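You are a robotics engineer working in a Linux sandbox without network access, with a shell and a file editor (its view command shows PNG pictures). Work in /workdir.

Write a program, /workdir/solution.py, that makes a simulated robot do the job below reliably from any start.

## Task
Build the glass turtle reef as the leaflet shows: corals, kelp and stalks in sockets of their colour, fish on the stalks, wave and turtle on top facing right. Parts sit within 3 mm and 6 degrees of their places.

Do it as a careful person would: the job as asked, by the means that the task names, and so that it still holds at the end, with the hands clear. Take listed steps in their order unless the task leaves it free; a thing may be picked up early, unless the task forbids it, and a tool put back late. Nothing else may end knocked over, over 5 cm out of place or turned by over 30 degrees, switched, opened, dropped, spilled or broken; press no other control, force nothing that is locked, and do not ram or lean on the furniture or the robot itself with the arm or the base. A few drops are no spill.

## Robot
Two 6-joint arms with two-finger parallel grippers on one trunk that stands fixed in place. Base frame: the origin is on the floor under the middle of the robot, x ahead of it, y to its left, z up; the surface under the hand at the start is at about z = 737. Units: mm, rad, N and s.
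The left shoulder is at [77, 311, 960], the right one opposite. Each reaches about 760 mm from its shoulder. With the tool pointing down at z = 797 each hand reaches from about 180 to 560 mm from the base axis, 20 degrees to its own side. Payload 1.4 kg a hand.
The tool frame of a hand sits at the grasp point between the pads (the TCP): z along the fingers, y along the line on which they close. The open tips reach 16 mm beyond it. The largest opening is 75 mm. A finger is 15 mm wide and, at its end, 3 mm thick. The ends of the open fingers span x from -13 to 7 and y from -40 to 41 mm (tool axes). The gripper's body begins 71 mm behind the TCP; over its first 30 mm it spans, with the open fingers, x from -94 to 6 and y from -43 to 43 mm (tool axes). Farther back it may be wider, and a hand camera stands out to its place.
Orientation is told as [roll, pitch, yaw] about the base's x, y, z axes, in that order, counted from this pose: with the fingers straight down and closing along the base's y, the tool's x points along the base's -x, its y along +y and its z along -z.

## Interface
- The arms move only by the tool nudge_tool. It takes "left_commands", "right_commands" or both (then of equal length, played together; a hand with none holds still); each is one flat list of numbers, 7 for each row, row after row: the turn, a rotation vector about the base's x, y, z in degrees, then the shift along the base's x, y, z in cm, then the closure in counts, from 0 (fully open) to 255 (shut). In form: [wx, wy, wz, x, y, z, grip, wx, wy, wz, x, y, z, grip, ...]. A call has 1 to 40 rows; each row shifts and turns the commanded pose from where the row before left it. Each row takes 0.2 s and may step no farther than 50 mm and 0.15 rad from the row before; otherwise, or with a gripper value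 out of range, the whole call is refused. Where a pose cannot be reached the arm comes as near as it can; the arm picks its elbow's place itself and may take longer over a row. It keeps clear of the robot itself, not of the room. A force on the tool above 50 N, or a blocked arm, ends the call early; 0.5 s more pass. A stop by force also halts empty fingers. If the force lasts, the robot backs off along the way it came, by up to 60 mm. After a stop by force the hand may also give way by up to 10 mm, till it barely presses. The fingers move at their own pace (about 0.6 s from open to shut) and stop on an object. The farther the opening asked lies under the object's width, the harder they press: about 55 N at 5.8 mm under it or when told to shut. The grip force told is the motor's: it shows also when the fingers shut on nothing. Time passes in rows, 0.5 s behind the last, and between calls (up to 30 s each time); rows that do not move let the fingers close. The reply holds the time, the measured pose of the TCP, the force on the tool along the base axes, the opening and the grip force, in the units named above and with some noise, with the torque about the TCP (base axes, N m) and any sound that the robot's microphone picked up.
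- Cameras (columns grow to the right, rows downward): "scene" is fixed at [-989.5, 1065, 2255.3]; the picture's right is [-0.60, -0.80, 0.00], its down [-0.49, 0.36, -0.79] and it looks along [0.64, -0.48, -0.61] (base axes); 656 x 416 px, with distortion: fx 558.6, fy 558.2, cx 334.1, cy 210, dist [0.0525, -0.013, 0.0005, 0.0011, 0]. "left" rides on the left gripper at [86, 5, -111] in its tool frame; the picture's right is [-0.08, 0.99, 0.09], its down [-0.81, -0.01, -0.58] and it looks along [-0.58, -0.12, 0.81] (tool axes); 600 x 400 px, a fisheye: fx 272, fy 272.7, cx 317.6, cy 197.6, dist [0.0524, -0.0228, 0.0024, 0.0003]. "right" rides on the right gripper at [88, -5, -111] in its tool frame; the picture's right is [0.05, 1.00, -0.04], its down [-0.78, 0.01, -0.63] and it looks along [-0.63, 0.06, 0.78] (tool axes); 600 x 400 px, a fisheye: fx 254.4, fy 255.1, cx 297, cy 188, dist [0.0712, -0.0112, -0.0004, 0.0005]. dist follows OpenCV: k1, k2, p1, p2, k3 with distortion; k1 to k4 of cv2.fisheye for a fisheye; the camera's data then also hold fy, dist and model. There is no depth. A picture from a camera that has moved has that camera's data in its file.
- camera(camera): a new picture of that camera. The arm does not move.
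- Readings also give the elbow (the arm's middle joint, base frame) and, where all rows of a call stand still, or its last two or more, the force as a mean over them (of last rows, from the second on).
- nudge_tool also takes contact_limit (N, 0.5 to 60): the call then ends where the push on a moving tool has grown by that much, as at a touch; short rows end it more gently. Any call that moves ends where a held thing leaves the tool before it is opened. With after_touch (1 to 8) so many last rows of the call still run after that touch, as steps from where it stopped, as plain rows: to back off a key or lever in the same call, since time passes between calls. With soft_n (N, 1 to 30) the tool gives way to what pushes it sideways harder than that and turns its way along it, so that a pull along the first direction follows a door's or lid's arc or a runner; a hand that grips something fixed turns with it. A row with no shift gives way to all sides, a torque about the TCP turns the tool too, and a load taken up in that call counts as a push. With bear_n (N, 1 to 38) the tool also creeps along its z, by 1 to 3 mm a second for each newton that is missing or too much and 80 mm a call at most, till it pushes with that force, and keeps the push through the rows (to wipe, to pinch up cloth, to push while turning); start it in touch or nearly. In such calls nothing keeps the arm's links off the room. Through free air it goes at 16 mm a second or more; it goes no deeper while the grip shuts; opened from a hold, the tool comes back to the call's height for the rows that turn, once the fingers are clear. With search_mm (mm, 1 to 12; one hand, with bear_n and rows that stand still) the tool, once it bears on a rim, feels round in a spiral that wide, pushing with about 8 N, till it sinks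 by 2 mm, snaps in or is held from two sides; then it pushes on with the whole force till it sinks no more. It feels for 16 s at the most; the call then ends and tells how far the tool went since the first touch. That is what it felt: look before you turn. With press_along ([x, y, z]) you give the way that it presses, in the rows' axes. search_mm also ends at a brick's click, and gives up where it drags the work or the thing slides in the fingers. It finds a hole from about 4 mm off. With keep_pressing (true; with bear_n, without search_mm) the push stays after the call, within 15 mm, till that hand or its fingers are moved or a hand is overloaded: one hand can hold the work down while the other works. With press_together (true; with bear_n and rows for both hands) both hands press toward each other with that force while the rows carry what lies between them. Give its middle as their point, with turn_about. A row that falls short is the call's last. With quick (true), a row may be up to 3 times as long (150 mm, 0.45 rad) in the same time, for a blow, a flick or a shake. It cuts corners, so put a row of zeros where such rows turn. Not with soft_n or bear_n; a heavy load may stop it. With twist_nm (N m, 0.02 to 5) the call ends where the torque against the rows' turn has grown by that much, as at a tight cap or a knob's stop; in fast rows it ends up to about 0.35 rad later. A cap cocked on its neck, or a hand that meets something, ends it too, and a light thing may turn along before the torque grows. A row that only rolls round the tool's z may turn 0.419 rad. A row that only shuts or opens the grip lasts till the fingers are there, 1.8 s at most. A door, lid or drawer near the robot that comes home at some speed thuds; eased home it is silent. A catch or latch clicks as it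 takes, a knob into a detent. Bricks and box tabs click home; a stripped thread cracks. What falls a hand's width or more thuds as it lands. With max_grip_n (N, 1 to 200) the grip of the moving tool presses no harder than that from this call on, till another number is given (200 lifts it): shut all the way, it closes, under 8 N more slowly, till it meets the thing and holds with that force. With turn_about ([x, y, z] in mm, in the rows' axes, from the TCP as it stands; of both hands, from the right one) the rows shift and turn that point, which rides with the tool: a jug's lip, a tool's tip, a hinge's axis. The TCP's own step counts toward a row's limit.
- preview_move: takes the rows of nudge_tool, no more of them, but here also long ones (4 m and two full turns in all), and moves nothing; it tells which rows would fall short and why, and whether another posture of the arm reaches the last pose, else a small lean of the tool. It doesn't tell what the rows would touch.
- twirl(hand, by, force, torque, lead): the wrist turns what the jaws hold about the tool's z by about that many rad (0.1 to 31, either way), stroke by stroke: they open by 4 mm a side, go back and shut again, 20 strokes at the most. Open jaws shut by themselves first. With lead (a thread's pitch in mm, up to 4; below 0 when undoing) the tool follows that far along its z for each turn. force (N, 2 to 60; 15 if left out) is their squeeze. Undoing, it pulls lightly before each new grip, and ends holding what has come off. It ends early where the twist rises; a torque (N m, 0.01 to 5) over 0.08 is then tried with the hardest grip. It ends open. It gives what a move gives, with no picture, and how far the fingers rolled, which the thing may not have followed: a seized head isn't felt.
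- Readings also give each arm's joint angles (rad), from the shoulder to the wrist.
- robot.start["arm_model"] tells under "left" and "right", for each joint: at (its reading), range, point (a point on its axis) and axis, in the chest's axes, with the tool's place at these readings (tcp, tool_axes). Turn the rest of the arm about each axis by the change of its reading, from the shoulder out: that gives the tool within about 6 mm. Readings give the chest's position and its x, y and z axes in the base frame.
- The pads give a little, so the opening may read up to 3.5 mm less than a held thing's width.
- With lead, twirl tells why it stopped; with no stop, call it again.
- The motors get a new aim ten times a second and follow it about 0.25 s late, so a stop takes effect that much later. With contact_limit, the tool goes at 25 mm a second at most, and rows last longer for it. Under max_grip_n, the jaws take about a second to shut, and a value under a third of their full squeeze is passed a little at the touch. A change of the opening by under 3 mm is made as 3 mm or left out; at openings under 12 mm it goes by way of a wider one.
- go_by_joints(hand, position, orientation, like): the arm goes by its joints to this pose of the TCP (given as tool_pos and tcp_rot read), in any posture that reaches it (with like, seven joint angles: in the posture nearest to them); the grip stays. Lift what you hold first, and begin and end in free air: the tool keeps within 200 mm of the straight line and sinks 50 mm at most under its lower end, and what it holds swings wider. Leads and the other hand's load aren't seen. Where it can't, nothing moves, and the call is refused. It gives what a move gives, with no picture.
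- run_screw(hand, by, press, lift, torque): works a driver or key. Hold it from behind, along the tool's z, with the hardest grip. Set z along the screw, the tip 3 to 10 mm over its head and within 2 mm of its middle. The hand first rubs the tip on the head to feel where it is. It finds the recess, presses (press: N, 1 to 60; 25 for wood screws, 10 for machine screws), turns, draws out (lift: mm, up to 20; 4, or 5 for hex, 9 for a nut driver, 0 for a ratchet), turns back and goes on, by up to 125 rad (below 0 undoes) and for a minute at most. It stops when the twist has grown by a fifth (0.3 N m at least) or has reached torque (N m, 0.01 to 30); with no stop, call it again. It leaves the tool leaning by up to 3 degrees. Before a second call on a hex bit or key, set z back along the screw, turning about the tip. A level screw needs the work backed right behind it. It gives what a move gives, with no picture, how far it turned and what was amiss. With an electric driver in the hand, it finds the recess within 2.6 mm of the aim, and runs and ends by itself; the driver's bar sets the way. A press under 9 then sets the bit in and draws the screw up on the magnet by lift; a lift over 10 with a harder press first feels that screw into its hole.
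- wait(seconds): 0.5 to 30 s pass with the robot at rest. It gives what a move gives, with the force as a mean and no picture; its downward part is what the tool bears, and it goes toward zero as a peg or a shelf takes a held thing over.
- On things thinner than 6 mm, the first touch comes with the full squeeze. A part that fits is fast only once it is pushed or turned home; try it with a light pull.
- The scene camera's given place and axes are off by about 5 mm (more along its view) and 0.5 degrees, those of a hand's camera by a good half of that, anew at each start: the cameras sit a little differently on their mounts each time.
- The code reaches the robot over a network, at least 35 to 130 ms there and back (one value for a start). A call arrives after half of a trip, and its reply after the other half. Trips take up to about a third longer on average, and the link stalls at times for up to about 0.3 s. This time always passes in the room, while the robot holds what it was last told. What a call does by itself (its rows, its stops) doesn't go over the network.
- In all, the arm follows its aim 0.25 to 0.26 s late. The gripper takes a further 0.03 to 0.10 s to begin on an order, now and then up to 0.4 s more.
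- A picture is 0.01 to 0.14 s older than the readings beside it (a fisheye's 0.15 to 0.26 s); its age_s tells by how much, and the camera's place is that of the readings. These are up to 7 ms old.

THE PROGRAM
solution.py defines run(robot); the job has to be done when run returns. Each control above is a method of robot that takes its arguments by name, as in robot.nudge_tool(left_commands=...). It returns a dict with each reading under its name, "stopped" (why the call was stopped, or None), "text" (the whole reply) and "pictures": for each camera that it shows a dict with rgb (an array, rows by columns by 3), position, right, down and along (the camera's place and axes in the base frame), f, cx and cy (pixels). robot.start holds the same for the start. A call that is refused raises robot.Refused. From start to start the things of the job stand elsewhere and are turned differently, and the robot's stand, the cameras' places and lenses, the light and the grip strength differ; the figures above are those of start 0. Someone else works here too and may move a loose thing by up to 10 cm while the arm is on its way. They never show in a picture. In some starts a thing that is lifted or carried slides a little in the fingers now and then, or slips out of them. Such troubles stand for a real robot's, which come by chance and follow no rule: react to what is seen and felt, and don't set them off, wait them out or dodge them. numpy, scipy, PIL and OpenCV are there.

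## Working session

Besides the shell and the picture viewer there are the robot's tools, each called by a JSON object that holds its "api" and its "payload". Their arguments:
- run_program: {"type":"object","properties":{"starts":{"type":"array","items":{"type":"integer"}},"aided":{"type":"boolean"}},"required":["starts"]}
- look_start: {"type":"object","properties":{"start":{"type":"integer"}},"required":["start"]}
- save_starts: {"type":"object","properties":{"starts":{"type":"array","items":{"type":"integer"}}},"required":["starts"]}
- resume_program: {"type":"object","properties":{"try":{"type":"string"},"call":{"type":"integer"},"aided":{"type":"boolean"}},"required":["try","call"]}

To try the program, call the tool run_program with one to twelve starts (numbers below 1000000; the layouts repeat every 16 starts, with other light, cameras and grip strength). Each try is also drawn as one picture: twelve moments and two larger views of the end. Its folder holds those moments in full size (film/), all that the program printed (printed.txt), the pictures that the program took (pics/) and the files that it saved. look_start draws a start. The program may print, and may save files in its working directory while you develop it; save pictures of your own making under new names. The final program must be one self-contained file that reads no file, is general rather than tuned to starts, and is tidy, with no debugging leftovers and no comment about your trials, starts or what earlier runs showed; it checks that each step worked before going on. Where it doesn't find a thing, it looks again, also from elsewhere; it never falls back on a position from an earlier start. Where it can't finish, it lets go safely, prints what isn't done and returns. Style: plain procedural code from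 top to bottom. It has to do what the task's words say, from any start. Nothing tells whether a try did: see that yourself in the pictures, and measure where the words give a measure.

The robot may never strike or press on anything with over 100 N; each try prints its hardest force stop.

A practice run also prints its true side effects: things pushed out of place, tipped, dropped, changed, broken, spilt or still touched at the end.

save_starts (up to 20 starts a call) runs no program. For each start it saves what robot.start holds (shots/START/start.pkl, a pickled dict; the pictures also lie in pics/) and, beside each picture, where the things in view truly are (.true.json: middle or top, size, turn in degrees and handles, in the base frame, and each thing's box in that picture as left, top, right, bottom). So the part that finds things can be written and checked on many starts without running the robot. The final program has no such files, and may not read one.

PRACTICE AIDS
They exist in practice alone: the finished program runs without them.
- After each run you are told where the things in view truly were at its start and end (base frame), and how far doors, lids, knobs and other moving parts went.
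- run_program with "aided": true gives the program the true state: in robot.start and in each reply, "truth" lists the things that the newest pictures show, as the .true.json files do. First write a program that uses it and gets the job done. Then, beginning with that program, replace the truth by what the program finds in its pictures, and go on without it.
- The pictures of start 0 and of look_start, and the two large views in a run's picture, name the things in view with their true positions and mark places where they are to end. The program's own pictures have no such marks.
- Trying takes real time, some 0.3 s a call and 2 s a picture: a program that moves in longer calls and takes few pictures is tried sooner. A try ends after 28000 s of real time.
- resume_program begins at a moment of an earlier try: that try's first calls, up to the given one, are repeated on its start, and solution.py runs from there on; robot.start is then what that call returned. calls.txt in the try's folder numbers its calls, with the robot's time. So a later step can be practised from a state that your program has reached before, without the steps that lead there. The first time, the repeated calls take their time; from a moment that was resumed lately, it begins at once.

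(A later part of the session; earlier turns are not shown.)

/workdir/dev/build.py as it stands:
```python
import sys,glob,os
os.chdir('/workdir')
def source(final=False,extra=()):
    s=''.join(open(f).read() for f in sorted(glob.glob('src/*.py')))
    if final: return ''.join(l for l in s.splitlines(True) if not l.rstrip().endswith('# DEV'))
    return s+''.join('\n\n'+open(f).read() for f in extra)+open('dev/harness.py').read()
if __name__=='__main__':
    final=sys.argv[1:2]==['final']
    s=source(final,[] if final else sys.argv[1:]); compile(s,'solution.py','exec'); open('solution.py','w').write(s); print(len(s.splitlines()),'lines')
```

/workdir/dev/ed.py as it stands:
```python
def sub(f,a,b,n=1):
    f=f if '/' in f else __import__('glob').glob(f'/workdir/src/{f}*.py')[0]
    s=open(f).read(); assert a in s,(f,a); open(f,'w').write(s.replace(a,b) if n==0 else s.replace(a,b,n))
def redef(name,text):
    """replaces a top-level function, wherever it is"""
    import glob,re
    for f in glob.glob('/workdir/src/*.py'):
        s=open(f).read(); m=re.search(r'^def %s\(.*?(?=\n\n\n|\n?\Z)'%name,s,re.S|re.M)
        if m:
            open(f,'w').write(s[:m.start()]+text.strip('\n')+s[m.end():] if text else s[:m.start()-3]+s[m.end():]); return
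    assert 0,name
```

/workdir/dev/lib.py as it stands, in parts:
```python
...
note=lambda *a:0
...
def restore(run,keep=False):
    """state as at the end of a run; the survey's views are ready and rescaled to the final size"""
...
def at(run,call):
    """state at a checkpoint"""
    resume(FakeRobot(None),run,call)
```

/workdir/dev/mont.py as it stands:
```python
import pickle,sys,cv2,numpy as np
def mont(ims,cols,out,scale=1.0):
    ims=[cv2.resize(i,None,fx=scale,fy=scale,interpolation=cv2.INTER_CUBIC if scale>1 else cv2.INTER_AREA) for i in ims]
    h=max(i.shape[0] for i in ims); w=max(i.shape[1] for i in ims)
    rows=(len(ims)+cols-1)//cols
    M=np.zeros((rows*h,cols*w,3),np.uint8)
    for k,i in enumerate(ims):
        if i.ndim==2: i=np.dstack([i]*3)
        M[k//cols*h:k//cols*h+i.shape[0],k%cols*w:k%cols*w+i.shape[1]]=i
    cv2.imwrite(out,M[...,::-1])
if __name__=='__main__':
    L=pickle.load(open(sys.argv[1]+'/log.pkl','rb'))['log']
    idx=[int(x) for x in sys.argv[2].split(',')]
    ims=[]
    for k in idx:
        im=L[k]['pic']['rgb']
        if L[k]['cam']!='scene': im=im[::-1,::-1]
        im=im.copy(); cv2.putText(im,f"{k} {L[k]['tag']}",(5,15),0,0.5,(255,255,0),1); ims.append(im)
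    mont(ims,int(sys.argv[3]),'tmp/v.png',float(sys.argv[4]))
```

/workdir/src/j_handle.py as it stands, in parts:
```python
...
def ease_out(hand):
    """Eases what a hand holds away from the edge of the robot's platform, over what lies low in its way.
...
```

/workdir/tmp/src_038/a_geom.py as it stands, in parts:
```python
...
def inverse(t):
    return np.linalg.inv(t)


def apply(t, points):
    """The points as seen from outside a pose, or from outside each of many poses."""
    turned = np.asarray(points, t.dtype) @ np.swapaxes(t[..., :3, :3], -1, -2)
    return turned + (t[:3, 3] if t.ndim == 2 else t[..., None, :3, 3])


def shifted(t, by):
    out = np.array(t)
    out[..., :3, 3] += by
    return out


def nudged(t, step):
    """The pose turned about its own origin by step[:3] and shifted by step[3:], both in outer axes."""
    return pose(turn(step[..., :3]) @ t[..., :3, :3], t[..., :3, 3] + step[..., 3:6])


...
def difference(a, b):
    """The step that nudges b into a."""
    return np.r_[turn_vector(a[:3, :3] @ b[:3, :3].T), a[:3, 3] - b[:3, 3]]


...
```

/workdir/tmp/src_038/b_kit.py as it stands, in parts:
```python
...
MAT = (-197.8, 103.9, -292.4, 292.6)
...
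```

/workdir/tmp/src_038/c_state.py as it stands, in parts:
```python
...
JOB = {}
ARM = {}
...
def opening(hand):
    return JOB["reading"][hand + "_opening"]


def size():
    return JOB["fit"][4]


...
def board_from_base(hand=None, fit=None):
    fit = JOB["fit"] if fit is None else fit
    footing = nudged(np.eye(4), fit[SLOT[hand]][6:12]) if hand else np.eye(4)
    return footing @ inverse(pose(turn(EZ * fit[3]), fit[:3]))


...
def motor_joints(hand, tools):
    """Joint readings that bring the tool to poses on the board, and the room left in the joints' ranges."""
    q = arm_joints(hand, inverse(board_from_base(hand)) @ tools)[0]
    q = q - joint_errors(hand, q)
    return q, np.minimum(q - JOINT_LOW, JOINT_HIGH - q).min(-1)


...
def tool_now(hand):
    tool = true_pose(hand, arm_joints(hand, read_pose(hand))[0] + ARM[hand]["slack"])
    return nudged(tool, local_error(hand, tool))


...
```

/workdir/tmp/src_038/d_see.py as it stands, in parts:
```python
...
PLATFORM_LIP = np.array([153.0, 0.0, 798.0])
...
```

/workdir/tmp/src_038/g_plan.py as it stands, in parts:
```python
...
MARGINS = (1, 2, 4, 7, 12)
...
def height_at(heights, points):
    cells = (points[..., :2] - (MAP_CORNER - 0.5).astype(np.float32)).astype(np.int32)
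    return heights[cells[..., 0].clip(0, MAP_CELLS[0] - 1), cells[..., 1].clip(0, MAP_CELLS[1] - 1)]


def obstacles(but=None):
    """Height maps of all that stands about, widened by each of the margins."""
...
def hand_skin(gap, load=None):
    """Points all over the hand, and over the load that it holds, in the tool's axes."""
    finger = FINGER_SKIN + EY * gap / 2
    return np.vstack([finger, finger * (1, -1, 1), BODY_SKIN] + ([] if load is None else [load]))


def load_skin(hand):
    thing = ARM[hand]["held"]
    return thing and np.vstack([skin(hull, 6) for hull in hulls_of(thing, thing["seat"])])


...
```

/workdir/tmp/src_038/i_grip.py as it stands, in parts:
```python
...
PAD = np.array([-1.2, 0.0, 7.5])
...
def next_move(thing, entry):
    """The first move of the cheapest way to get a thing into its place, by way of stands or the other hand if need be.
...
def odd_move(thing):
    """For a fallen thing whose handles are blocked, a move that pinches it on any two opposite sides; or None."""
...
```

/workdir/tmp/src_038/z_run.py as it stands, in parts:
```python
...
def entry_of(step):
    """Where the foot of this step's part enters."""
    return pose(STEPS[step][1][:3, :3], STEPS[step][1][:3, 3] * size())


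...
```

{"api": "run_program", "payload": {"starts": [269,285,333,381,397,221,317]}}

```text
start 269: the program ran to its end; ended at 449 s after 240 calls; force stops 0; side effects: none; picture: runs/039_start269/film.png
truly, at the start (base frame, mm): brain coral middle [365.0, -241.0, 786.0], turned 16.0 degrees; anemone middle [461.0, 211.0, 788.0], turned -102.0 degrees; tube sponge middle [326.0, 199.0, 790.0], turned -4.0 degrees; fish stalk middle [432.0, -235.0, 796.0], turned 166.0 degrees; staghorn coral middle [452.0, 314.0, 791.0], turned 12.0 degrees; kelp frond middle [394.0, 205.0, 802.0], turned -112.0 degrees; tube sponge middle [317.0, 302.0, 790.0], turned -28.0 degrees; fish stalk middle [423.0, -132.0, 796.0], turned 137.0 degrees; staghorn coral middle [384.0, 308.0, 791.0], turned -119.0 degrees; kelp frond middle [491.0, -127.0, 802.0], turned 5.0 degrees; tube sponge middle [428.0, -184.0, 790.0], turned -70.0 degrees; fish stalk middle [332.0, -132.0, 794.0], turned 82.0 degrees; staghorn coral middle [500.0, -229.0, 791.0], turned 108.0 degrees; anemone middle [389.0, 256.0, 788.0], turned 138.0 degrees; brain coral middle [321.0, 251.0, 786.0], turned -156.0 degrees; little fish middle [246.0, 283.0, 782.0], turned -85.0 degrees
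truly, at the end (base frame, mm): brain coral middle [370.0, -240.0, 786.0], turned 15.0 degrees; anemone middle [476.0, 210.0, 788.0], turned -104.0 degrees; tube sponge middle [341.0, 201.0, 790.0], turned -5.0 degrees; fish stalk middle [438.0, -235.0, 796.0], turned 164.0 degrees; staghorn coral middle [470.0, 312.0, 791.0], turned 11.0 degrees; kelp frond middle [408.0, 205.0, 802.0], turned -114.0 degrees; tube sponge middle [334.0, 303.0, 790.0], turned -29.0 degrees; fish stalk middle [431.0, -133.0, 796.0], turned 135.0 degrees; staghorn coral middle [402.0, 308.0, 791.0], turned -120.0 degrees; kelp frond middle [499.0, -129.0, 802.0], turned 3.0 degrees; tube sponge middle [434.0, -185.0, 790.0], turned -72.0 degrees; fish stalk middle [339.0, -130.0, 794.0], turned 80.0 degrees; staghorn coral middle [506.0, -231.0, 791.0], turned 106.0 degrees; anemone middle [405.0, 257.0, 788.0], turned 137.0 degrees; brain coral middle [338.0, 252.0, 786.0], turned -157.0 degrees; little fish middle [263.0, 286.0, 782.0], turned -86.0 degrees

start 285: the program ran to its end; ended at 336 s after 190 calls; force stops 0; side effects: none; picture: runs/039_start285/film.png
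truly, at the start (base frame, mm): brain coral middle [365.0, -241.0, 786.0], turned 16.0 degrees; anemone middle [461.0, 211.0, 788.0], turned -102.0 degrees; tube sponge middle [326.0, 199.0, 790.0], turned -4.0 degrees; fish stalk middle [432.0, -235.0, 796.0], turned 166.0 degrees; staghorn coral middle [452.0, 314.0, 791.0], turned 12.0 degrees; kelp frond middle [394.0, 205.0, 802.0], turned -112.0 degrees; tube sponge middle [317.0, 302.0, 790.0], turned -28.0 degrees; fish stalk middle [423.0, -132.0, 796.0], turned 137.0 degrees; staghorn coral middle [384.0, 308.0, 791.0], turned -119.0 degrees; kelp frond middle [491.0, -127.0, 802.0], turned 5.0 degrees; tube sponge middle [428.0, -184.0, 790.0], turned -70.0 degrees; fish stalk middle [332.0, -132.0, 794.0], turned 82.0 degrees; staghorn coral middle [500.0, -229.0, 791.0], turned 108.0 degrees; anemone middle [389.0, 256.0, 788.0], turned 138.0 degrees; brain coral middle [321.0, 251.0, 786.0], turned -156.0 degrees; little fish middle [246.0, 283.0, 782.0], turned -85.0 degrees
truly, at the end (base frame, mm): brain coral middle [365.0, -241.0, 786.0], turned 16.0 degrees; anemone middle [461.0, 211.0, 788.0], turned -102.0 degrees; tube sponge middle [326.0, 199.0, 790.0], turned -4.0 degrees; fish stalk middle [433.0, -235.0, 796.0], turned 166.0 degrees; staghorn coral middle [452.0, 314.0, 791.0], turned 12.0 degrees; kelp frond middle [394.0, 205.0, 802.0], turned -112.0 degrees; tube sponge middle [317.0, 302.0, 790.0], turned -28.0 degrees; fish stalk middle [424.0, -132.0, 796.0], turned 137.0 degrees; staghorn coral middle [385.0, 308.0, 791.0], turned -119.0 degrees; kelp frond middle [491.0, -127.0, 802.0], turned 5.0 degrees; tube sponge middle [428.0, -184.0, 790.0], turned -70.0 degrees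; fish stalk middle [332.0, -132.0, 794.0], turned 82.0 degrees; staghorn coral middle [500.0, -229.0, 791.0], turned 108.0 degrees; anemone middle [389.0, 256.0, 788.0], turned 138.0 degrees; brain coral middle [322.0, 251.0, 786.0], turned -156.0 degrees; little fish middle [246.0, 283.0, 782.0], turned -85.0 degrees

start 333: the program ran to its end; ended at 320 s after 179 calls; force stops 0; side effects: none; picture: runs/039_start333/film.png
truly, at the start (base frame, mm): brain coral middle [365.0, -241.0, 786.0], turned 16.0 degrees; anemone middle [461.0, 211.0, 788.0], turned -102.0 degrees; tube sponge middle [326.0, 199.0, 790.0], turned -4.0 degrees; fish stalk middle [432.0, -235.0, 796.0], turned 166.0 degrees; staghorn coral middle [452.0, 314.0, 791.0], turned 12.0 degrees; kelp frond middle [394.0, 205.0, 802.0], turned -112.0 degrees; tube sponge middle [317.0, 302.0, 790.0], turned -28.0 degrees; fish stalk middle [423.0, -132.0, 796.0], turned 137.0 degrees; staghorn coral middle [384.0, 308.0, 791.0], turned -119.0 degrees; kelp frond middle [491.0, -127.0, 802.0], turned 5.0 degrees; tube sponge middle [428.0, -184.0, 790.0], turned -70.0 degrees; fish stalk middle [332.0, -132.0, 794.0], turned 82.0 degrees; staghorn coral middle [500.0, -229.0, 791.0], turned 108.0 degrees; anemone middle [389.0, 256.0, 788.0], turned 138.0 degrees; brain coral middle [321.0, 251.0, 786.0], turned -156.0 degrees; little fish middle [246.0, 283.0, 782.0], turned -85.0 degrees
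truly, at the end (base frame, mm): brain coral middle [365.0, -241.0, 786.0], turned 16.0 degrees; anemone middle [461.0, 211.0, 788.0], turned -102.0 degrees; tube sponge middle [326.0, 199.0, 790.0], turned -4.0 degrees; staghorn coral middle [452.0, 314.0, 791.0], turned 12.0 degrees; kelp frond middle [394.0, 205.0, 802.0], turned -112.0 degrees; tube sponge middle [317.0, 302.0, 790.0], turned -28.0 degrees; fish stalk middle [424.0, -132.0, 796.0], turned 137.0 degrees; staghorn coral middle [385.0, 308.0, 791.0], turned -119.0 degrees; kelp frond middle [491.0, -127.0, 802.0], turned 5.0 degrees; tube sponge middle [428.0, -184.0, 790.0], turned -70.0 degrees; fish stalk middle [332.0, -132.0, 794.0], turned 82.0 degrees; staghorn coral middle [500.0, -229.0, 791.0], turned 108.0 degrees; anemone middle [389.0, 256.0, 788.0], turned 138.0 degrees; brain coral middle [322.0, 251.0, 786.0], turned -156.0 degrees; little fish middle [246.0, 283.0, 782.0], turned -85.0 degrees; little fish middle [252.0, 210.0, 782.0], turned -84.0 degrees

start 381: the program ran to its end; ended at 244 s after 140 calls; force stops 0; side effects: none; picture: runs/039_start381/film.png
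truly, at the start (base frame, mm): brain coral middle [365.0, -241.0, 786.0], turned 16.0 degrees; anemone middle [461.0, 211.0, 788.0], turned -102.0 degrees; tube sponge middle [326.0, 199.0, 790.0], turned -4.0 degrees; fish stalk middle [432.0, -235.0, 796.0], turned 166.0 degrees; staghorn coral middle [452.0, 314.0, 791.0], turned 12.0 degrees; kelp frond middle [394.0, 205.0, 802.0], turned -112.0 degrees; tube sponge middle [317.0, 302.0, 790.0], turned -28.0 degrees; fish stalk middle [423.0, -132.0, 796.0], turned 137.0 degrees; staghorn coral middle [384.0, 308.0, 791.0], turned -119.0 degrees; kelp frond middle [491.0, -127.0, 802.0], turned 5.0 degrees; tube sponge middle [428.0, -184.0, 790.0], turned -70.0 degrees; fish stalk middle [332.0, -132.0, 794.0], turned 82.0 degrees; staghorn coral middle [500.0, -229.0, 791.0], turned 108.0 degrees; anemone middle [389.0, 256.0, 788.0], turned 138.0 degrees; brain coral middle [321.0, 251.0, 786.0], turned -156.0 degrees; little fish middle [246.0, 283.0, 782.0], turned -85.0 degrees
truly, at the end (base frame, mm): brain coral middle [365.0, -241.0, 786.0], turned 16.0 degrees; anemone middle [461.0, 211.0, 788.0], turned -102.0 degrees; tube sponge middle [326.0, 199.0, 790.0], turned -4.0 degrees; staghorn coral middle [452.0, 314.0, 791.0], turned 12.0 degrees; kelp frond middle [394.0, 205.0, 802.0], turned -112.0 degrees; tube sponge middle [317.0, 302.0, 790.0], turned -28.0 degrees; fish stalk middle [423.0, -132.0, 796.0], turned 137.0 degrees; staghorn coral middle [385.0, 308.0, 791.0], turned -119.0 degrees; kelp frond middle [491.0, -127.0, 802.0], turned 5.0 degrees; tube sponge middle [428.0, -184.0, 790.0], turned -70.0 degrees; fish stalk middle [332.0, -132.0, 794.0], turned 82.0 degrees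; staghorn coral middle [500.0, -229.0, 791.0], turned 108.0 degrees; anemone middle [389.0, 256.0, 788.0], turned 138.0 degrees; brain coral middle [322.0, 251.0, 786.0], turned -156.0 degrees; little fish middle [246.0, 283.0, 782.0], turned -85.0 degrees; little fish middle [252.0, 210.0, 782.0], turned -84.0 degrees

start 397: the program ran to its end; ended at 421 s after 284 calls; force stops 0; side effects: none; picture: runs/039_start397/film.png
truly, at the start (base frame, mm): brain coral middle [365.0, -241.0, 786.0], turned 16.0 degrees; anemone middle [461.0, 211.0, 788.0], turned -102.0 degrees; tube sponge middle [326.0, 199.0, 790.0], turned -4.0 degrees; fish stalk middle [432.0, -235.0, 796.0], turned 166.0 degrees; staghorn coral middle [452.0, 314.0, 791.0], turned 12.0 degrees; kelp frond middle [394.0, 205.0, 802.0], turned -112.0 degrees; tube sponge middle [317.0, 302.0, 790.0], turned -28.0 degrees; fish stalk middle [423.0, -132.0, 796.0], turned 137.0 degrees; staghorn coral middle [384.0, 308.0, 791.0], turned -119.0 degrees; kelp frond middle [491.0, -127.0, 802.0], turned 5.0 degrees; tube sponge middle [428.0, -184.0, 790.0], turned -70.0 degrees; fish stalk middle [332.0, -132.0, 794.0], turned 82.0 degrees; staghorn coral middle [500.0, -229.0, 791.0], turned 108.0 degrees; anemone middle [389.0, 256.0, 788.0], turned 138.0 degrees; brain coral middle [321.0, 251.0, 786.0], turned -156.0 degrees; little fish middle [246.0, 283.0, 782.0], turned -85.0 degrees
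truly, at the end (base frame, mm): brain coral middle [365.0, -241.0, 786.0], turned 16.0 degrees; anemone middle [461.0, 211.0, 788.0], turned -102.0 degrees; tube sponge middle [326.0, 199.0, 790.0], turned -4.0 degrees; fish stalk middle [432.0, -235.0, 796.0], turned 166.0 degrees; staghorn coral middle [452.0, 314.0, 791.0], turned 12.0 degrees; kelp frond middle [394.0, 205.0, 802.0], turned -112.0 degrees; tube sponge middle [317.0, 302.0, 790.0], turned -28.0 degrees; fish stalk middle [423.0, -132.0, 796.0], turned 137.0 degrees; staghorn coral middle [384.0, 308.0, 791.0], turned -119.0 degrees; kelp frond middle [491.0, -127.0, 802.0], turned 5.0 degrees; tube sponge middle [428.0, -184.0, 790.0], turned -70.0 degrees; fish stalk middle [332.0, -132.0, 794.0], turned 82.0 degrees; anemone middle [389.0, 257.0, 788.0], turned 138.0 degrees; brain coral middle [321.0, 251.0, 786.0], turned -156.0 degrees; little fish middle [246.0, 283.0, 782.0], turned -85.0 degrees; little fish middle [252.0, 210.0, 782.0], turned -84.0 degrees

start 221: the program ran to its end; ended at 442 s after 221 calls; force stops 0; side effects: none; picture: runs/039_start221/film.png
truly, at the start (base frame, mm): brain coral middle [365.0, -241.0, 786.0], turned 16.0 degrees; anemone middle [461.0, 211.0, 788.0], turned -102.0 degrees; tube sponge middle [326.0, 199.0, 790.0], turned -4.0 degrees; fish stalk middle [432.0, -235.0, 796.0], turned 166.0 degrees; staghorn coral middle [452.0, 314.0, 791.0], turned 12.0 degrees; kelp frond middle [394.0, 205.0, 802.0], turned -112.0 degrees; tube sponge middle [317.0, 302.0, 790.0], turned -28.0 degrees; fish stalk middle [423.0, -132.0, 796.0], turned 137.0 degrees; staghorn coral middle [384.0, 308.0, 791.0], turned -119.0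 degrees; kelp frond middle [491.0, -127.0, 802.0], turned 5.0 degrees; tube sponge middle [428.0, -184.0, 790.0], turned -70.0 degrees; fish stalk middle [332.0, -132.0, 794.0], turned 82.0 degrees; staghorn coral middle [500.0, -229.0, 791.0], turned 108.0 degrees; anemone middle [389.0, 256.0, 788.0], turned 138.0 degrees; brain coral middle [321.0, 251.0, 786.0], turned -156.0 degrees; little fish middle [246.0, 283.0, 782.0], turned -85.0 degrees
truly, at the end (base frame, mm): brain coral middle [365.0, -241.0, 786.0], turned 16.0 degrees; anemone middle [461.0, 211.0, 788.0], turned -102.0 degrees; tube sponge middle [326.0, 199.0, 790.0], turned -4.0 degrees; fish stalk middle [432.0, -235.0, 796.0], turned 166.0 degrees; staghorn coral middle [452.0, 314.0, 791.0], turned 12.0 degrees; kelp frond middle [394.0, 205.0, 802.0], turned -112.0 degrees; tube sponge middle [317.0, 302.0, 790.0], turned -28.0 degrees; fish stalk middle [423.0, -132.0, 796.0], turned 137.0 degrees; staghorn coral middle [384.0, 308.0, 791.0], turned -119.0 degrees; kelp frond middle [491.0, -127.0, 802.0], turned 5.0 degrees; tube sponge middle [428.0, -184.0, 790.0], turned -70.0 degrees; fish stalk middle [332.0, -132.0, 794.0], turned 82.0 degrees; staghorn coral middle [500.0, -229.0, 791.0], turned 108.0 degrees; anemone middle [389.0, 257.0, 788.0], turned 138.0 degrees; brain coral middle [321.0, 251.0, 786.0], turned -156.0 degrees; little fish middle [246.0, 283.0, 782.0], turned -85.0 degrees

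start 317: the program ran to its end; ended at 298 s after 155 calls; force stops 0; side effects: none; picture: runs/039_start317/film.png
truly, at the start (base frame, mm): brain coral middle [365.0, -241.0, 786.0], turned 16.0 degrees; anemone middle [461.0, 211.0, 788.0], turned -102.0 degrees; tube sponge middle [326.0, 199.0, 790.0], turned -4.0 degrees; fish stalk middle [432.0, -235.0, 796.0], turned 166.0 degrees; staghorn coral middle [452.0, 314.0, 791.0], turned 12.0 degrees; kelp frond middle [394.0, 205.0, 802.0], turned -112.0 degrees; tube sponge middle [317.0, 302.0, 790.0], turned -28.0 degrees; fish stalk middle [423.0, -132.0, 796.0], turned 137.0 degrees; staghorn coral middle [384.0, 308.0, 791.0], turned -119.0 degrees; kelp frond middle [491.0, -127.0, 802.0], turned 5.0 degrees; tube sponge middle [428.0, -184.0, 790.0], turned -70.0 degrees; fish stalk middle [332.0, -132.0, 794.0], turned 82.0 degrees; staghorn coral middle [500.0, -229.0, 791.0], turned 108.0 degrees; anemone middle [389.0, 256.0, 788.0], turned 138.0 degrees; brain coral middle [321.0, 251.0, 786.0], turned -156.0 degrees; little fish middle [246.0, 283.0, 782.0], turned -85.0 degrees
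truly, at the end (base frame, mm): brain coral middle [370.0, -240.0, 786.0], turned 15.0 degrees; anemone middle [477.0, 210.0, 788.0], turned -104.0 degrees; tube sponge middle [342.0, 201.0, 790.0], turned -5.0 degrees; fish stalk middle [438.0, -236.0, 796.0], turned 164.0 degrees; staghorn coral middle [470.0, 312.0, 791.0], turned 11.0 degrees; kelp frond middle [409.0, 205.0, 802.0], turned -114.0 degrees; tube sponge middle [335.0, 303.0, 790.0], turned -30.0 degrees; fish stalk middle [431.0, -133.0, 796.0], turned 135.0 degrees; staghorn coral middle [403.0, 308.0, 791.0], turned -120.0 degrees; kelp frond middle [499.0, -129.0, 802.0], turned 3.0 degrees; tube sponge middle [435.0, -185.0, 790.0], turned -72.0 degrees; fish stalk middle [340.0, -130.0, 794.0], turned 80.0 degrees; staghorn coral middle [506.0, -231.0, 791.0], turned 106.0 degrees; anemone middle [406.0, 256.0, 788.0], turned 137.0 degrees; brain coral middle [338.0, 252.0, 786.0], turned -157.0 degrees; little fish middle [263.0, 286.0, 782.0], turned -86.0 degrees
```

```bash
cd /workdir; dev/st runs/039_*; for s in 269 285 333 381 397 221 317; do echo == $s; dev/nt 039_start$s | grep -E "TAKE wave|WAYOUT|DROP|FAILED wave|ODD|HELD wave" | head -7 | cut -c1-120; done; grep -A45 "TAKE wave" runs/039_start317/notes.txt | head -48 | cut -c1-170
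```

```text
039_start221 18wave@0:SSISIXISIXISITHHTHTHH1  real 604 s cpu 92 s
039_start269 18wave@0:(X)x4SSST(H)x7THH1  real 1175 s cpu 124 s
039_start285 18wave@0:SSSTXDSSTHHTH1  real 740 s cpu 57 s
039_start317 18wave@0:SSSTHHHTH1  real 587 s cpu 69 s
039_start333 18wave@0:(X)x4(S)x4THHTrH1  real 624 s cpu 55 s
039_start381 18wave@0:(X)x4SSSTHHTH1  real 807 s cpu 43 s
039_start397 18wave@0:SSSTHH6ccrSSTHH1  real 722 s cpu 67 s
== 269
[70] TAKE wave right gap 34.4 of 31.6 lean 24 [28.56  0.   83.64]
[95] WAYOUT 24
[102] HELD wave 3 share 0.36 sd 0.3 [-10.42 -15.65   3.58  -4.29  -0.13 -20.42]
[108] WAYOUT 6
[115] HELD wave 3 share 0.52 sd 0.2 [-13.56 -23.17   2.41  -4.11   1.15 -20.62]
[129] HELD wave 3 share 0.55 sd 0.2 [-1.24  2.85  2.53 -3.37 -1.04  0.36]
[132] FAILED wave left
== 285
[54] TAKE wave right gap 31.2 of 31.6 lean 13 [28.56  0.   83.64]
[68] DROPPED wave [-194.21  117.51   34.08]
[68] WAYOUT 13
[69] FAILED wave right
[105] TAKE wave right gap 30.9 of 31.6 lean 17 [28.56  0.   83.64]
[126] WAYOUT 20
[133] HELD wave 3 share 0.65 sd 0.1 [  0.31   0.54 -11.16  17.29  -1.52   0.22]
== 333
[97] TAKE wave right gap 33.6 of 31.6 lean 18 [28.56 -0.   83.64]
[119] WAYOUT 21
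[127] HELD wave 3 share 0.38 sd 0.3 [ -7.66  -2.06  -5.18   2.21  -0.97 -17.08]
[139] HELD wave 3 share 0.53 sd 0.2 [ -9.86   6.9   -1.93   2.78   7.72 -15.69]
[148] TAKE wave left gap 19.3 of 19.1 lean 70 [  3.83   0.   112.2 ]
[164] HELD wave 3 share 0.46 sd 0.3 [-1.69  0.92 -1.21 -1.22 -0.66 -0.41]
== 381
[69] TAKE wave right gap 31.3 of 31.6 lean 8 [28.56 -0.   83.64]
[85] WAYOUT 15
[92] HELD wave 3 share 0.55 sd 0.2 [-3.06 -0.79 -4.03  2.17  2.02  0.78]
[103] HELD wave 3 share 0.48 sd 0.2 [ 2.    0.24 -0.45 -0.42  1.04 -1.12]
[109] TAKE wave left gap 19.4 of 19.1 lean 71 [  3.83   0.   112.2 ]
[124] HELD wave 3 share 0.56 sd 0.2 [ 1.21 -0.3   1.42  0.48  1.65 -0.5 ]
== 397
[54] TAKE wave right gap 28.1 of 28.6 lean 43 [  3.83   0.   111.18]
[67] WAYOUT 12
[74] HELD wave 3 share 0.57 sd 0.2 [-3.24 -0.44  1.88 -2.74  1.5  -5.97]
[87] HELD wave 3 share 0.65 sd 0.8 [-0.06 -0.12  2.77 -0.77  1.62  0.31]
[148] FAILED wave right
[183] TAKE wave right gap 19.2 of 19.1 lean 19 [  4.81  -0.25 112.17]
[244] WAYOUT 59
== 221
[43] ODD wave 3085 42 5.5 39
[53] FAILED wave left
[63] ODD wave 2994 33 6.4 43
[73] FAILED wave right
[83] ODD wave 3141 36 2.7 38
[92] TAKE wave right gap 37.8 of 38.0 lean 11 [ 16.69  -6.59 103.93]
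[120] WAYOUT 27
== 317
[50] TAKE wave right gap 33.0 of 31.6 lean 13 [28.56 -0.   83.64]
[68] WAYOUT 17
[75] HELD wave 3 share 0.65 sd 0.2 [-10.85 -14.27  -3.59   4.96  -1.94 -15.95]
[87] WAYOUT 12
[96] HELD wave 3 share 0.56 sd 0.1 [-1.56 -3.88 -1.37  3.13 -0.02 -2.29]
[109] HELD wave 3 share 0.56 sd 0.2 [-2.72 -0.11 -1.27  0.58  0.69 -3.41]
[118] TAKE wave left gap 19.2 of 19.1 lean 72 [  3.83   0.   112.2 ]
[50] TAKE wave right gap 33.0 of 31.6 lean 13 [28.56 -0.   83.64]
[51]  move right 3 at [-199.63   26.4    22.89] lag [2.12 1.28 1.31] 0.5 F [-0.6, 0.8, 0.8] gap 32.0 35.1  
[52]  move right 1 at [-199.57   26.63   23.47] lag [1.55 1.   2.82] 0.3 F [1.0, 2.6, -1.3] gap 31.7 31.8  
[53]  move right 1 at [-199.95   26.97   25.92] lag [0.86 0.18 2.62] 0.4 F [-0.7, 1.4, -2.5] gap 31.4 33.5  
[54]  move right 1 at [-199.2    26.65   27.39] lag [ 0.45 -0.18  3.11] 0.4 F [1.1, 2.7, -4.4] gap 31.0 33.2  
[55]  move right 1 at [-197.97   27.03   28.58] lag [1.34 0.17 4.19] 0.4 F [-0.5, -0.4, -4.0] gap 31.0 33.9  
[56]  move right 1 at [-197.95   27.02   29.03] lag [ 2.79 -0.09  5.99] 1.2 F [-1.4, 4.0, -7.5] gap 31.0 33.5  
[57]  move right 1 at [-197.24   26.5    29.57] lag [3.8  0.97 6.92] 2.3 F [-1.7, 3.2, -9.7] gap 31.0 33.1  
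[58]  move right 1 at [-196.41   26.4    30.31] lag [ 4.72 -0.47  6.65] 2.1 F [-2.6, 4.4, -10.0] gap 31.4 34.2  
[59]  move right 1 at [-194.91   26.13   32.57] lag [ 5.2  -0.5   6.73] 3.6 F [-5.9, 0.5, -13.5] gap 31.4 35.8  
[60]  move right 1 at [-194.31   25.32   32.93] lag [ 6.33 -0.16  6.87] 4.9 F [-5.9, 2.2, -13.7] gap 31.7 36.1  
[61]  move right 1 at [-194.49   24.51   33.23] lag [ 8.25 -0.2   8.55] 4.4 F [-4.9, 4.6, -12.7] gap 31.7 36.0  
[62]  move right 1 at [-193.51   22.96   36.58] lag [9.15 0.51 6.76] 4.4 F [-8.3, -0.4, -13.9] gap 31.7 36.7  
[63]  move right 1 at [-193.72   21.1    43.62] lag [11.01  3.72  2.21] 3.7 F [-8.2, -2.5, -8.8] gap 31.7 37.0  
[64]  move right 1 at [-194.08   20.57   43.95] lag [12.89  3.45  2.43] 4.6 F [-3.5, 3.2, -9.5] gap 31.7 37.5  
[65]  move right 1 at [-194.4    20.11   44.25] lag [14.45  4.16  2.33] 5.7 F [-4.5, 4.1, -10.2] gap 31.7 37.5  
[66]  move right 1 at [-194.12   19.77   44.56] lag [16.65  3.8   3.61] 6.4 F [-6.3, 3.3, -10.6] gap 31.7 37.6  
[67]  move right 1 at [-184.47   19.12   47.51] lag [7.79 3.44 0.38] 2.4 F [-0.5, 0.0, -0.9] gap 31.4 34.9  
[68]  move right 1 at [-179.32   20.97   48.78] lag [ 2.55  0.8  -0.06] 0.4 F [-0.5, -1.1, -0.2] gap 31.4 35.0  
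[68] WAYOUT 17
[69] look right 74/131 S [ 0.04  0.09  1.33 -8.82 -3.21 -0.17] 
[70] route left 0 1.6 16 [5 5] [60.   38.59]
[71]  move left 19 at [-76.87 195.75  87.75] lag [-0.15 -0.61  0.58] 0.5 F [-0.5, 0.2, 1.0] gap 34.6 0.0  
[72] look left 147/168 S [  0.22  -0.22   1.15 -16.57  -1.55   0.46] 
[72] held wave 2 share 0.46 sd 0.2 [-1.88 -3.3  -7.07  5.28  0.44 -7.91]
[73] route left 4 2.1 21 [5 5] [38.55 46.66]
[74]  move left 24 at [-14.03  -7.53  90.86] lag [-0.11 -1.54  2.42] 0.4 F [2.4, -0.1, -0.4] gap 34.6 0.1  
[75] look left 227/262 S [  0.06  -0.06   1.22 -12.15   1.3   -1.46] 
[75] HELD wave 3 share 0.65 sd 0.2 [-10.85 -14.27  -3.59   4.96  -1.94 -15.95]
[76]  move right 1 at [-185.94   18.75   48.65] lag [-1.92 -0.11  1.29] 0.8 F [-1.7, -2.3, -2.1] gap 31.4 34.6  
[77]  move right 1 at [-187.58   17.97   47.98] lag [-2.36  0.54  3.75] 1.1 F [-0.5, 1.9, -2.5] gap 31.4 34.4  
[78]  move right 1 at [-189.33   15.67   49.35] lag [-1.33  1.53  4.17] 1.3 F [0.6, 0.9, -2.5] gap 31.4 35.0  
[79]  move right 1 at [-187.57   16.12   51.29] lag [-1.85  1.18  3.98] 1.6 F [1.1, 2.9, -3.0] gap 31.4 33.6  
[80]  move right 1 at [-185.92   15.2    53.68] lag [-2.45  0.91  3.67] 1.7 F [1.1, 1.9, -2.1] gap 31.4 34.9  
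[81]  move right 1 at [-183.82   14.52   54.37] lag [-3.27  0.66  2.35] 1.7 F [0.5, 0.7, -2.4] gap 31.4 33.8  
[82]  move right 1 at [-182.15   14.24   54.37] lag [-3.54  1.5   3.25] 1.5 F [-2.2, -2.1, -2.9] gap 31.4 34.2  
[83]  move right 1 at [-179.09   14.17   54.73] lag [-4.72  0.68  3.66] 1.5 F [-2.9, -0.6, -2.2] gap 31.4 34.2  
[84]  move right 1 at [-178.99   14.45   55.57] lag [-4.21  0.84  3.03] 1.7 F [-1.2, -2.0, -2.5] gap 31.4 34.1  
[85]  move right 1 at [-178.2    14.08   55.02] lag [-3.76  1.33  2.19] 1.6 F [-0.2, 0.1, -1.0] gap 31.4 33.5  
[86]  move right 1 at [-177.36   13.81   54.79] lag [-3.65  1.47  3.25] 1.7 F [-2.0, -0.7, -1.8] gap 31.4 33.5  
[87]  move right 1 at [-174.46   14.26   53.05] lag [-4.72  0.98  3.48] 2.0 F [-1.3, -1.9, -1.7] gap 31.4 33.5  
[87] WAYOUT 12
[88] look right 112/211 S [ -0.06  -0.38   1.47 -12.14  -2.58  -1.  ] 
[89] route left 26 5.4 40 [5 5] [ 2.94 33.39]
[90]  move left 40 at [-136.89  103.99  195.89] lag [1.87 1.38 1.43] 0.8 F [-0.5, 1.0, 0.2] gap 34.6 0.1  
[91]  move left 3 at [-136.66  104.24  195.79] lag [1.97 1.48 1.53] 0.7 F [-0.3, 1.4, -0.3] gap 34.6 0.0  
--
[118] TAKE wave left gap 19.2 of 19.1 lean 72 [  3.83   0.   112.2 ]
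```

```bash
cd /workdir && python3 - <<'E'
exec(open('dev/ed.py').read())
redef('ease_out','''def ease_out(hand):
    """Eases what a hand holds away from the edge of the robot's platform, over what lies low in its way.

    What is under that edge must not rise, or it jams. False if the thing was clear of the edge already.
    """
    load, maps = load_skin(hand), obstacles()
    points, from_lip = hand_skin(opening(hand), load), shifted(inverse(board_from_base()), -PLATFORM_LIP)
    for k in range(50):
        now = apply(from_lip @ tool_now(hand), load)
        if not ARM[hand]["held"] or now[:, 0].min() > (16 if k else 10):
            break
        steps = JOB["random"].uniform(-1, 1, (300, 6))
        tried = nudged(tool_now(hand), steps * (0.04, 0.04, 0.04, 2.5, 2.5, 2.5)).astype(np.float32)
        cloud, then = apply(tried, points), apply(from_lip @ tried, load)
        depths = np.array([height_at(heights, cloud) + m - cloud[..., 2] for heights, m in zip(maps, MARGINS)])
        under = (now[:, 0] < 10) & (now[:, 2] > -10)
        cost = (depths.max(2, initial=0, where=depths < 30).sum(0) + (steps ** 2).sum(1) - then[..., 0].min(1)
                + 15 * (then - now)[:, under, 2].max(1, initial=0) - 3 * then[:, under, 0].min(1, initial=20)
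                - 200 * np.minimum(motor_joints(hand, tried)[1], 0.05))
        play(hand, [ARM[hand]["command"] @ inverse(tool_now(hand)) @ tried[cost.argmin()]], 0)
    if k: note("WAYOUT", k)  # DEV
    return k > 0
''')
E
cat > dev/t_out13.py <<'E'
exec(open('dev/lib.py').read())
np.set_printoptions(precision=0,suppress=True,linewidth=250)
exec(os.environ.get('P',''))
CASES=[('037_start237',58),('037_start237',113),('037_start285',41),('037_start285',78),('037_start285',113),('037_start269',58),('037_start205',41),('037_start301',42),('037_start317',45),('037_start221',72),('037_start253',68),('037_start237',193),('039_start397',50),('039_start397',182),('038_start285',99)]
old=tool_now,opening
for run,call in [CASES[int(k)] for k in sys.argv[1:]] or CASES:
    call=max(c for c in (int(os.path.basename(f)[:-4]) for f in glob.glob(f'runs/{run}/ck/*.pkl')) if c<=call)
    R=restore('runs/'+run); at(run,call)
    th=[t for t in JOB['things'] if t['kind']=='wave'][0]
    cost,move=next_move(th,entry_of(18)); move=move or odd_move(th)
    if not move: print(run,call,'no move'); continue
    hand=move['hand']; tool=th['pose']@move['grip']; maps=obstacles(th)
    th.update(hand=hand,seat=inverse(move['grip'])); ARM[hand]['held']=th; ARM[hand]['command']=tool
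    path=[tool]; tool_now=lambda h:path[-1]; opening=lambda h:move['width']
    def play(h,p,r): 
        q=np.array(p[-1],float); u,_,v=np.linalg.svd(q[:3,:3]); q[:3,:3]=u@v; path.append(q); ARM[h]['command']=q
    ease_out(hand); path=np.array(path); ld=load_skin(hand); hs=hand_skin(move['width']); tool_now,opening=old
    cloud=apply(path,ld); L=shifted(inverse(board_from_base()),-PLATFORM_LIP)@path; base=apply(L,ld); hb=apply(L,hs)
    print(run,call,hand,'%.1f'%cost,apply(move['grip'],PAD),move['width'],len(path),difference(path[-1],tool)*[57,57,57,1,1,1],'hand off beam',np.maximum(hb[...,0],hb[...,2]-60).min(1)[[0]],np.maximum(hb[...,0],hb[...,2]-60).min().round())
    print('   off rim',np.maximum(MAT[0]*size()-cloud[...,0],cloud[...,2]).min(1).round().astype(int))
    print('   off lip',np.maximum(base[...,0]-4,-base[...,2]).min(1).round().astype(int))
E
OMP_NUM_THREADS=1 python3 dev/t_out13.py
```

```text
037_start237 58 right 15.9 [29.  0. 84.] 31.62 19 [ 9.  9. -2. 24. -7. 14.] hand off beam [11.] 8.0
   off rim [ 0  0 -1 -2 -4 -5 -6 -8 -9 -4 -5 -1  2  4  7  9 12 12 12]
   off lip [-1  0  1  2  4  5  6  7  8  5  8  9  9 10 11 11 12 13 13]
037_start237 113 right 16.0 [29.  0. 84.] 31.62 22 [ 3. -1. -9. 30. -4. 20.] hand off beam [16.] 6.0
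   off rim [ 1  1  0 -2 -2 -1 -3 -3 -4 -4 -5 -2 -3 -3 -3  0 -2  2  1  2  4  8]
   off lip [ 1  2  3  5  5  6  6  7  8  8  8  6  7  7  8  5  7  5  7  9 11 13]
037_start285 41 right 15.9 [29. -0. 84.] 31.62 16 [ 9.  2. -1. 22. -9. 14.] hand off beam [6.] -2.0
   off rim [ 1  0 -2 -3 -3 -3 -3 -3 -4 -1 -1  2  1  3  6  8]
   off lip [ 1  2  3  4  5  6  6  7  8  6  8  6  9 11 11 13]
037_start285 78 right 15.5 [29. -0. 84.] 31.62 24 [  3.   2.   1.  24. -12.  22.] hand off beam [33.] 33.0
   off rim [ 1 -1 -2 -3 -3 -3 -4 -4 -5 -2 -3 -4 -1 -1  2  1  4  6  8  8 10 12 12 12]
   off lip [ 2  2  4  5  6  7  8  8  9  6  7  9  6  7  6  8  6  7  7  8 10 11 12 13]
037_start285 113 right 16.1 [29.  0. 84.] 31.62 23 [-0. -7. 11. 27. -7. 25.] hand off beam [12.] 12.0
   off rim [ 0 -1 -2 -2 -3 -2 -3 -4 -5 -4 -3 -2 -2 -3 -2 -3 -1  2  2  4  6  7  9]
   off lip [ 3  4  4  4  5  5  5  6  7  7  8  6  5  6  7  8  7  5  7  8  7 10 12]
037_start269 58 right 15.5 [29.  0. 84.] 31.62 26 [  5.  -0.   5.  27. -10.  19.] hand off beam [23.] 23.0
   off rim [ 0 -1 -3 -3 -4 -4 -4 -4 -4 -5 -4 -2 -3 -3 -3 -3  1 -1  0 -1  2  2  4  6  8 10]
   off lip [ 0  1  2  3  4  5  5  6  6  7  8  6  7  6  7  7  4  6  6  7  6  8  7 10 11 12]
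037_start205 41 right 15.9 [29. -0. 84.] 31.62 19 [ 8.  3.  3. 24. -6. 13.] hand off beam [10.] -1.0
   off rim [ 1  0  0 -1 -1 -1 -2 -2 -3 -5 -6 -7 -8 -5 -4 -1  2  4  7]
   off lip [-1 -1  0  1  2  2  3  4  5  5  6  7  9  6  7  9  9 10 12]
037_start301 42 right 16.0 [29.  0. 84.] 31.62 19 [ 6.  1. -2. 22. -4. 16.] hand off beam [7.] -5.0
   off rim [ 2  2  1 -1 -1 -2 -3 -4 -4 -2 -2 -4  0  1  0  3  6  7  9]
   off lip [ 0  0  1  2  3  4  6  7  8  5  6  7  5  6  8  9  9 11 13]
037_start317 45 right 15.8 [29. -0. 84.] 31.62 20 [10.  2. -1. 23. -4. 17.] hand off beam [24.] 23.0
   off rim [ 1 -2 -3 -2 -2 -2 -3 -5 -5 -6 -5 -3  0  3  2  4  7  8 10 12]
   off lip [ 1  2  2  3  3  3  4  6  6  7  8  7  6  5  8 10 11 12 12 14]
037_start221 72 left inf [15. -4. 98.] 40 25 [  9.  -5. -31.  26. -11.  14.] hand off beam [7.] 7.0
   off rim [ 8  6  4  1  0 -1 -3  0  0  0 -1 -2 -1 -2 -4 -5 -8 -9 -9 -7 -5 -1  2  6  8]
   off lip [-7 -4 -2  2  4  5  7  4  4  5  4  5  4  4  5  6  7  8  9  7 10 12 13 14 16]
037_start253 68 left inf [ 39. -13.  84.] 30 24 [ 12. -11. -27.  22. -19.  17.] hand off beam [8.] 8.0
   off rim [ 8  6  5  3  1  0 -1 -1  0  0  0 -2 -1 -3 -6 -8 -7 -7 -7 -4  0  2  5  7]
   off lip [-6 -3 -2 -1  1  3  3  3  1  1  1  3  2  4  5  7  6  7  8  8  7 10 14 14]
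037_start237 193 left inf [ 20.  -5. 104.] 37 41 [  1.   2. -24.  31. -33.  26.] hand off beam [5.] 5.0
   off rim [ 6  6  3  0 -1 -2 -2 -4 -5 -6 -3 -4 -5 -5 -6 -5 -5 -2  2  5  8 11 13 13 15 14 14 15 15 14 15 15 16 15 14 15 15 16 14 15 15]
   off lip [-7 -5 -3  0  3  4  5  8  9 10  4  5  5  5  6  7  7  8  8  8  9  8  9  8  8  8  9  9  9 10 11 10 11 10 11 11 11 11 12 12 13]
039_start397 44 right 13.2 [  4.   0. 111.] 28.560000000000002 16 [  7.   2.  -7.  12. -11.  15.] hand off beam [7.] 7.0
   off rim [ 1 -4 -7 -5 -5 -2 -3  0  2  3  5  6  7  8 10 11]
   off lip [ 1  4  6  7  9  6  9  8  9 10 10 10 10 11 12 13]
039_start397 173 right 4.3 [  5.  -0. 112.] 19.073999999999998 40 [-23. -14. -26.  49. -46.  49.] hand off beam [20.] 19.0
   off rim [ 0 -1 -3  0  2  3  1  1  1  0  1  0  1  1  1  5  4  4  4  4  5  5  5  5  5  5  6  8  6  4  8  7  9  9 10 13 13 12 13 12]
   off lip [ 2  5  8  6  6  7  9  9  8  9 10 10 10 10 11  4  4  5  6  7  8  8  9  9  9 11 10  8 10 12  8  9  9  9  8 10 12 15 17 17]
038_start285 89 right 7.5 [  4.  -0. 109.] 19.073999999999998 44 [-16.   9. -20.  36. -53.  33.] hand off beam [3.] 3.0
   off rim [ 2  0  0 -1 -3 -4 -5 -6 -6 -4 -5 -5 -5 -5 -4 -1 -1 -1 -1  0 -1 -1  0 -1 -1  4  3  3  4  4  4  3  4  4  8  7 10  8 11  9 12 12 13 14]
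   off lip [-7 -5 -5 -3 -1  2  3  5  6  7  9  9  9 10 10  5  6  6  7  7  9  9  9 10 11  5  5  6  6  6  6  7  7  8  5  6  7 10  6  9  9 11 12 14]
```

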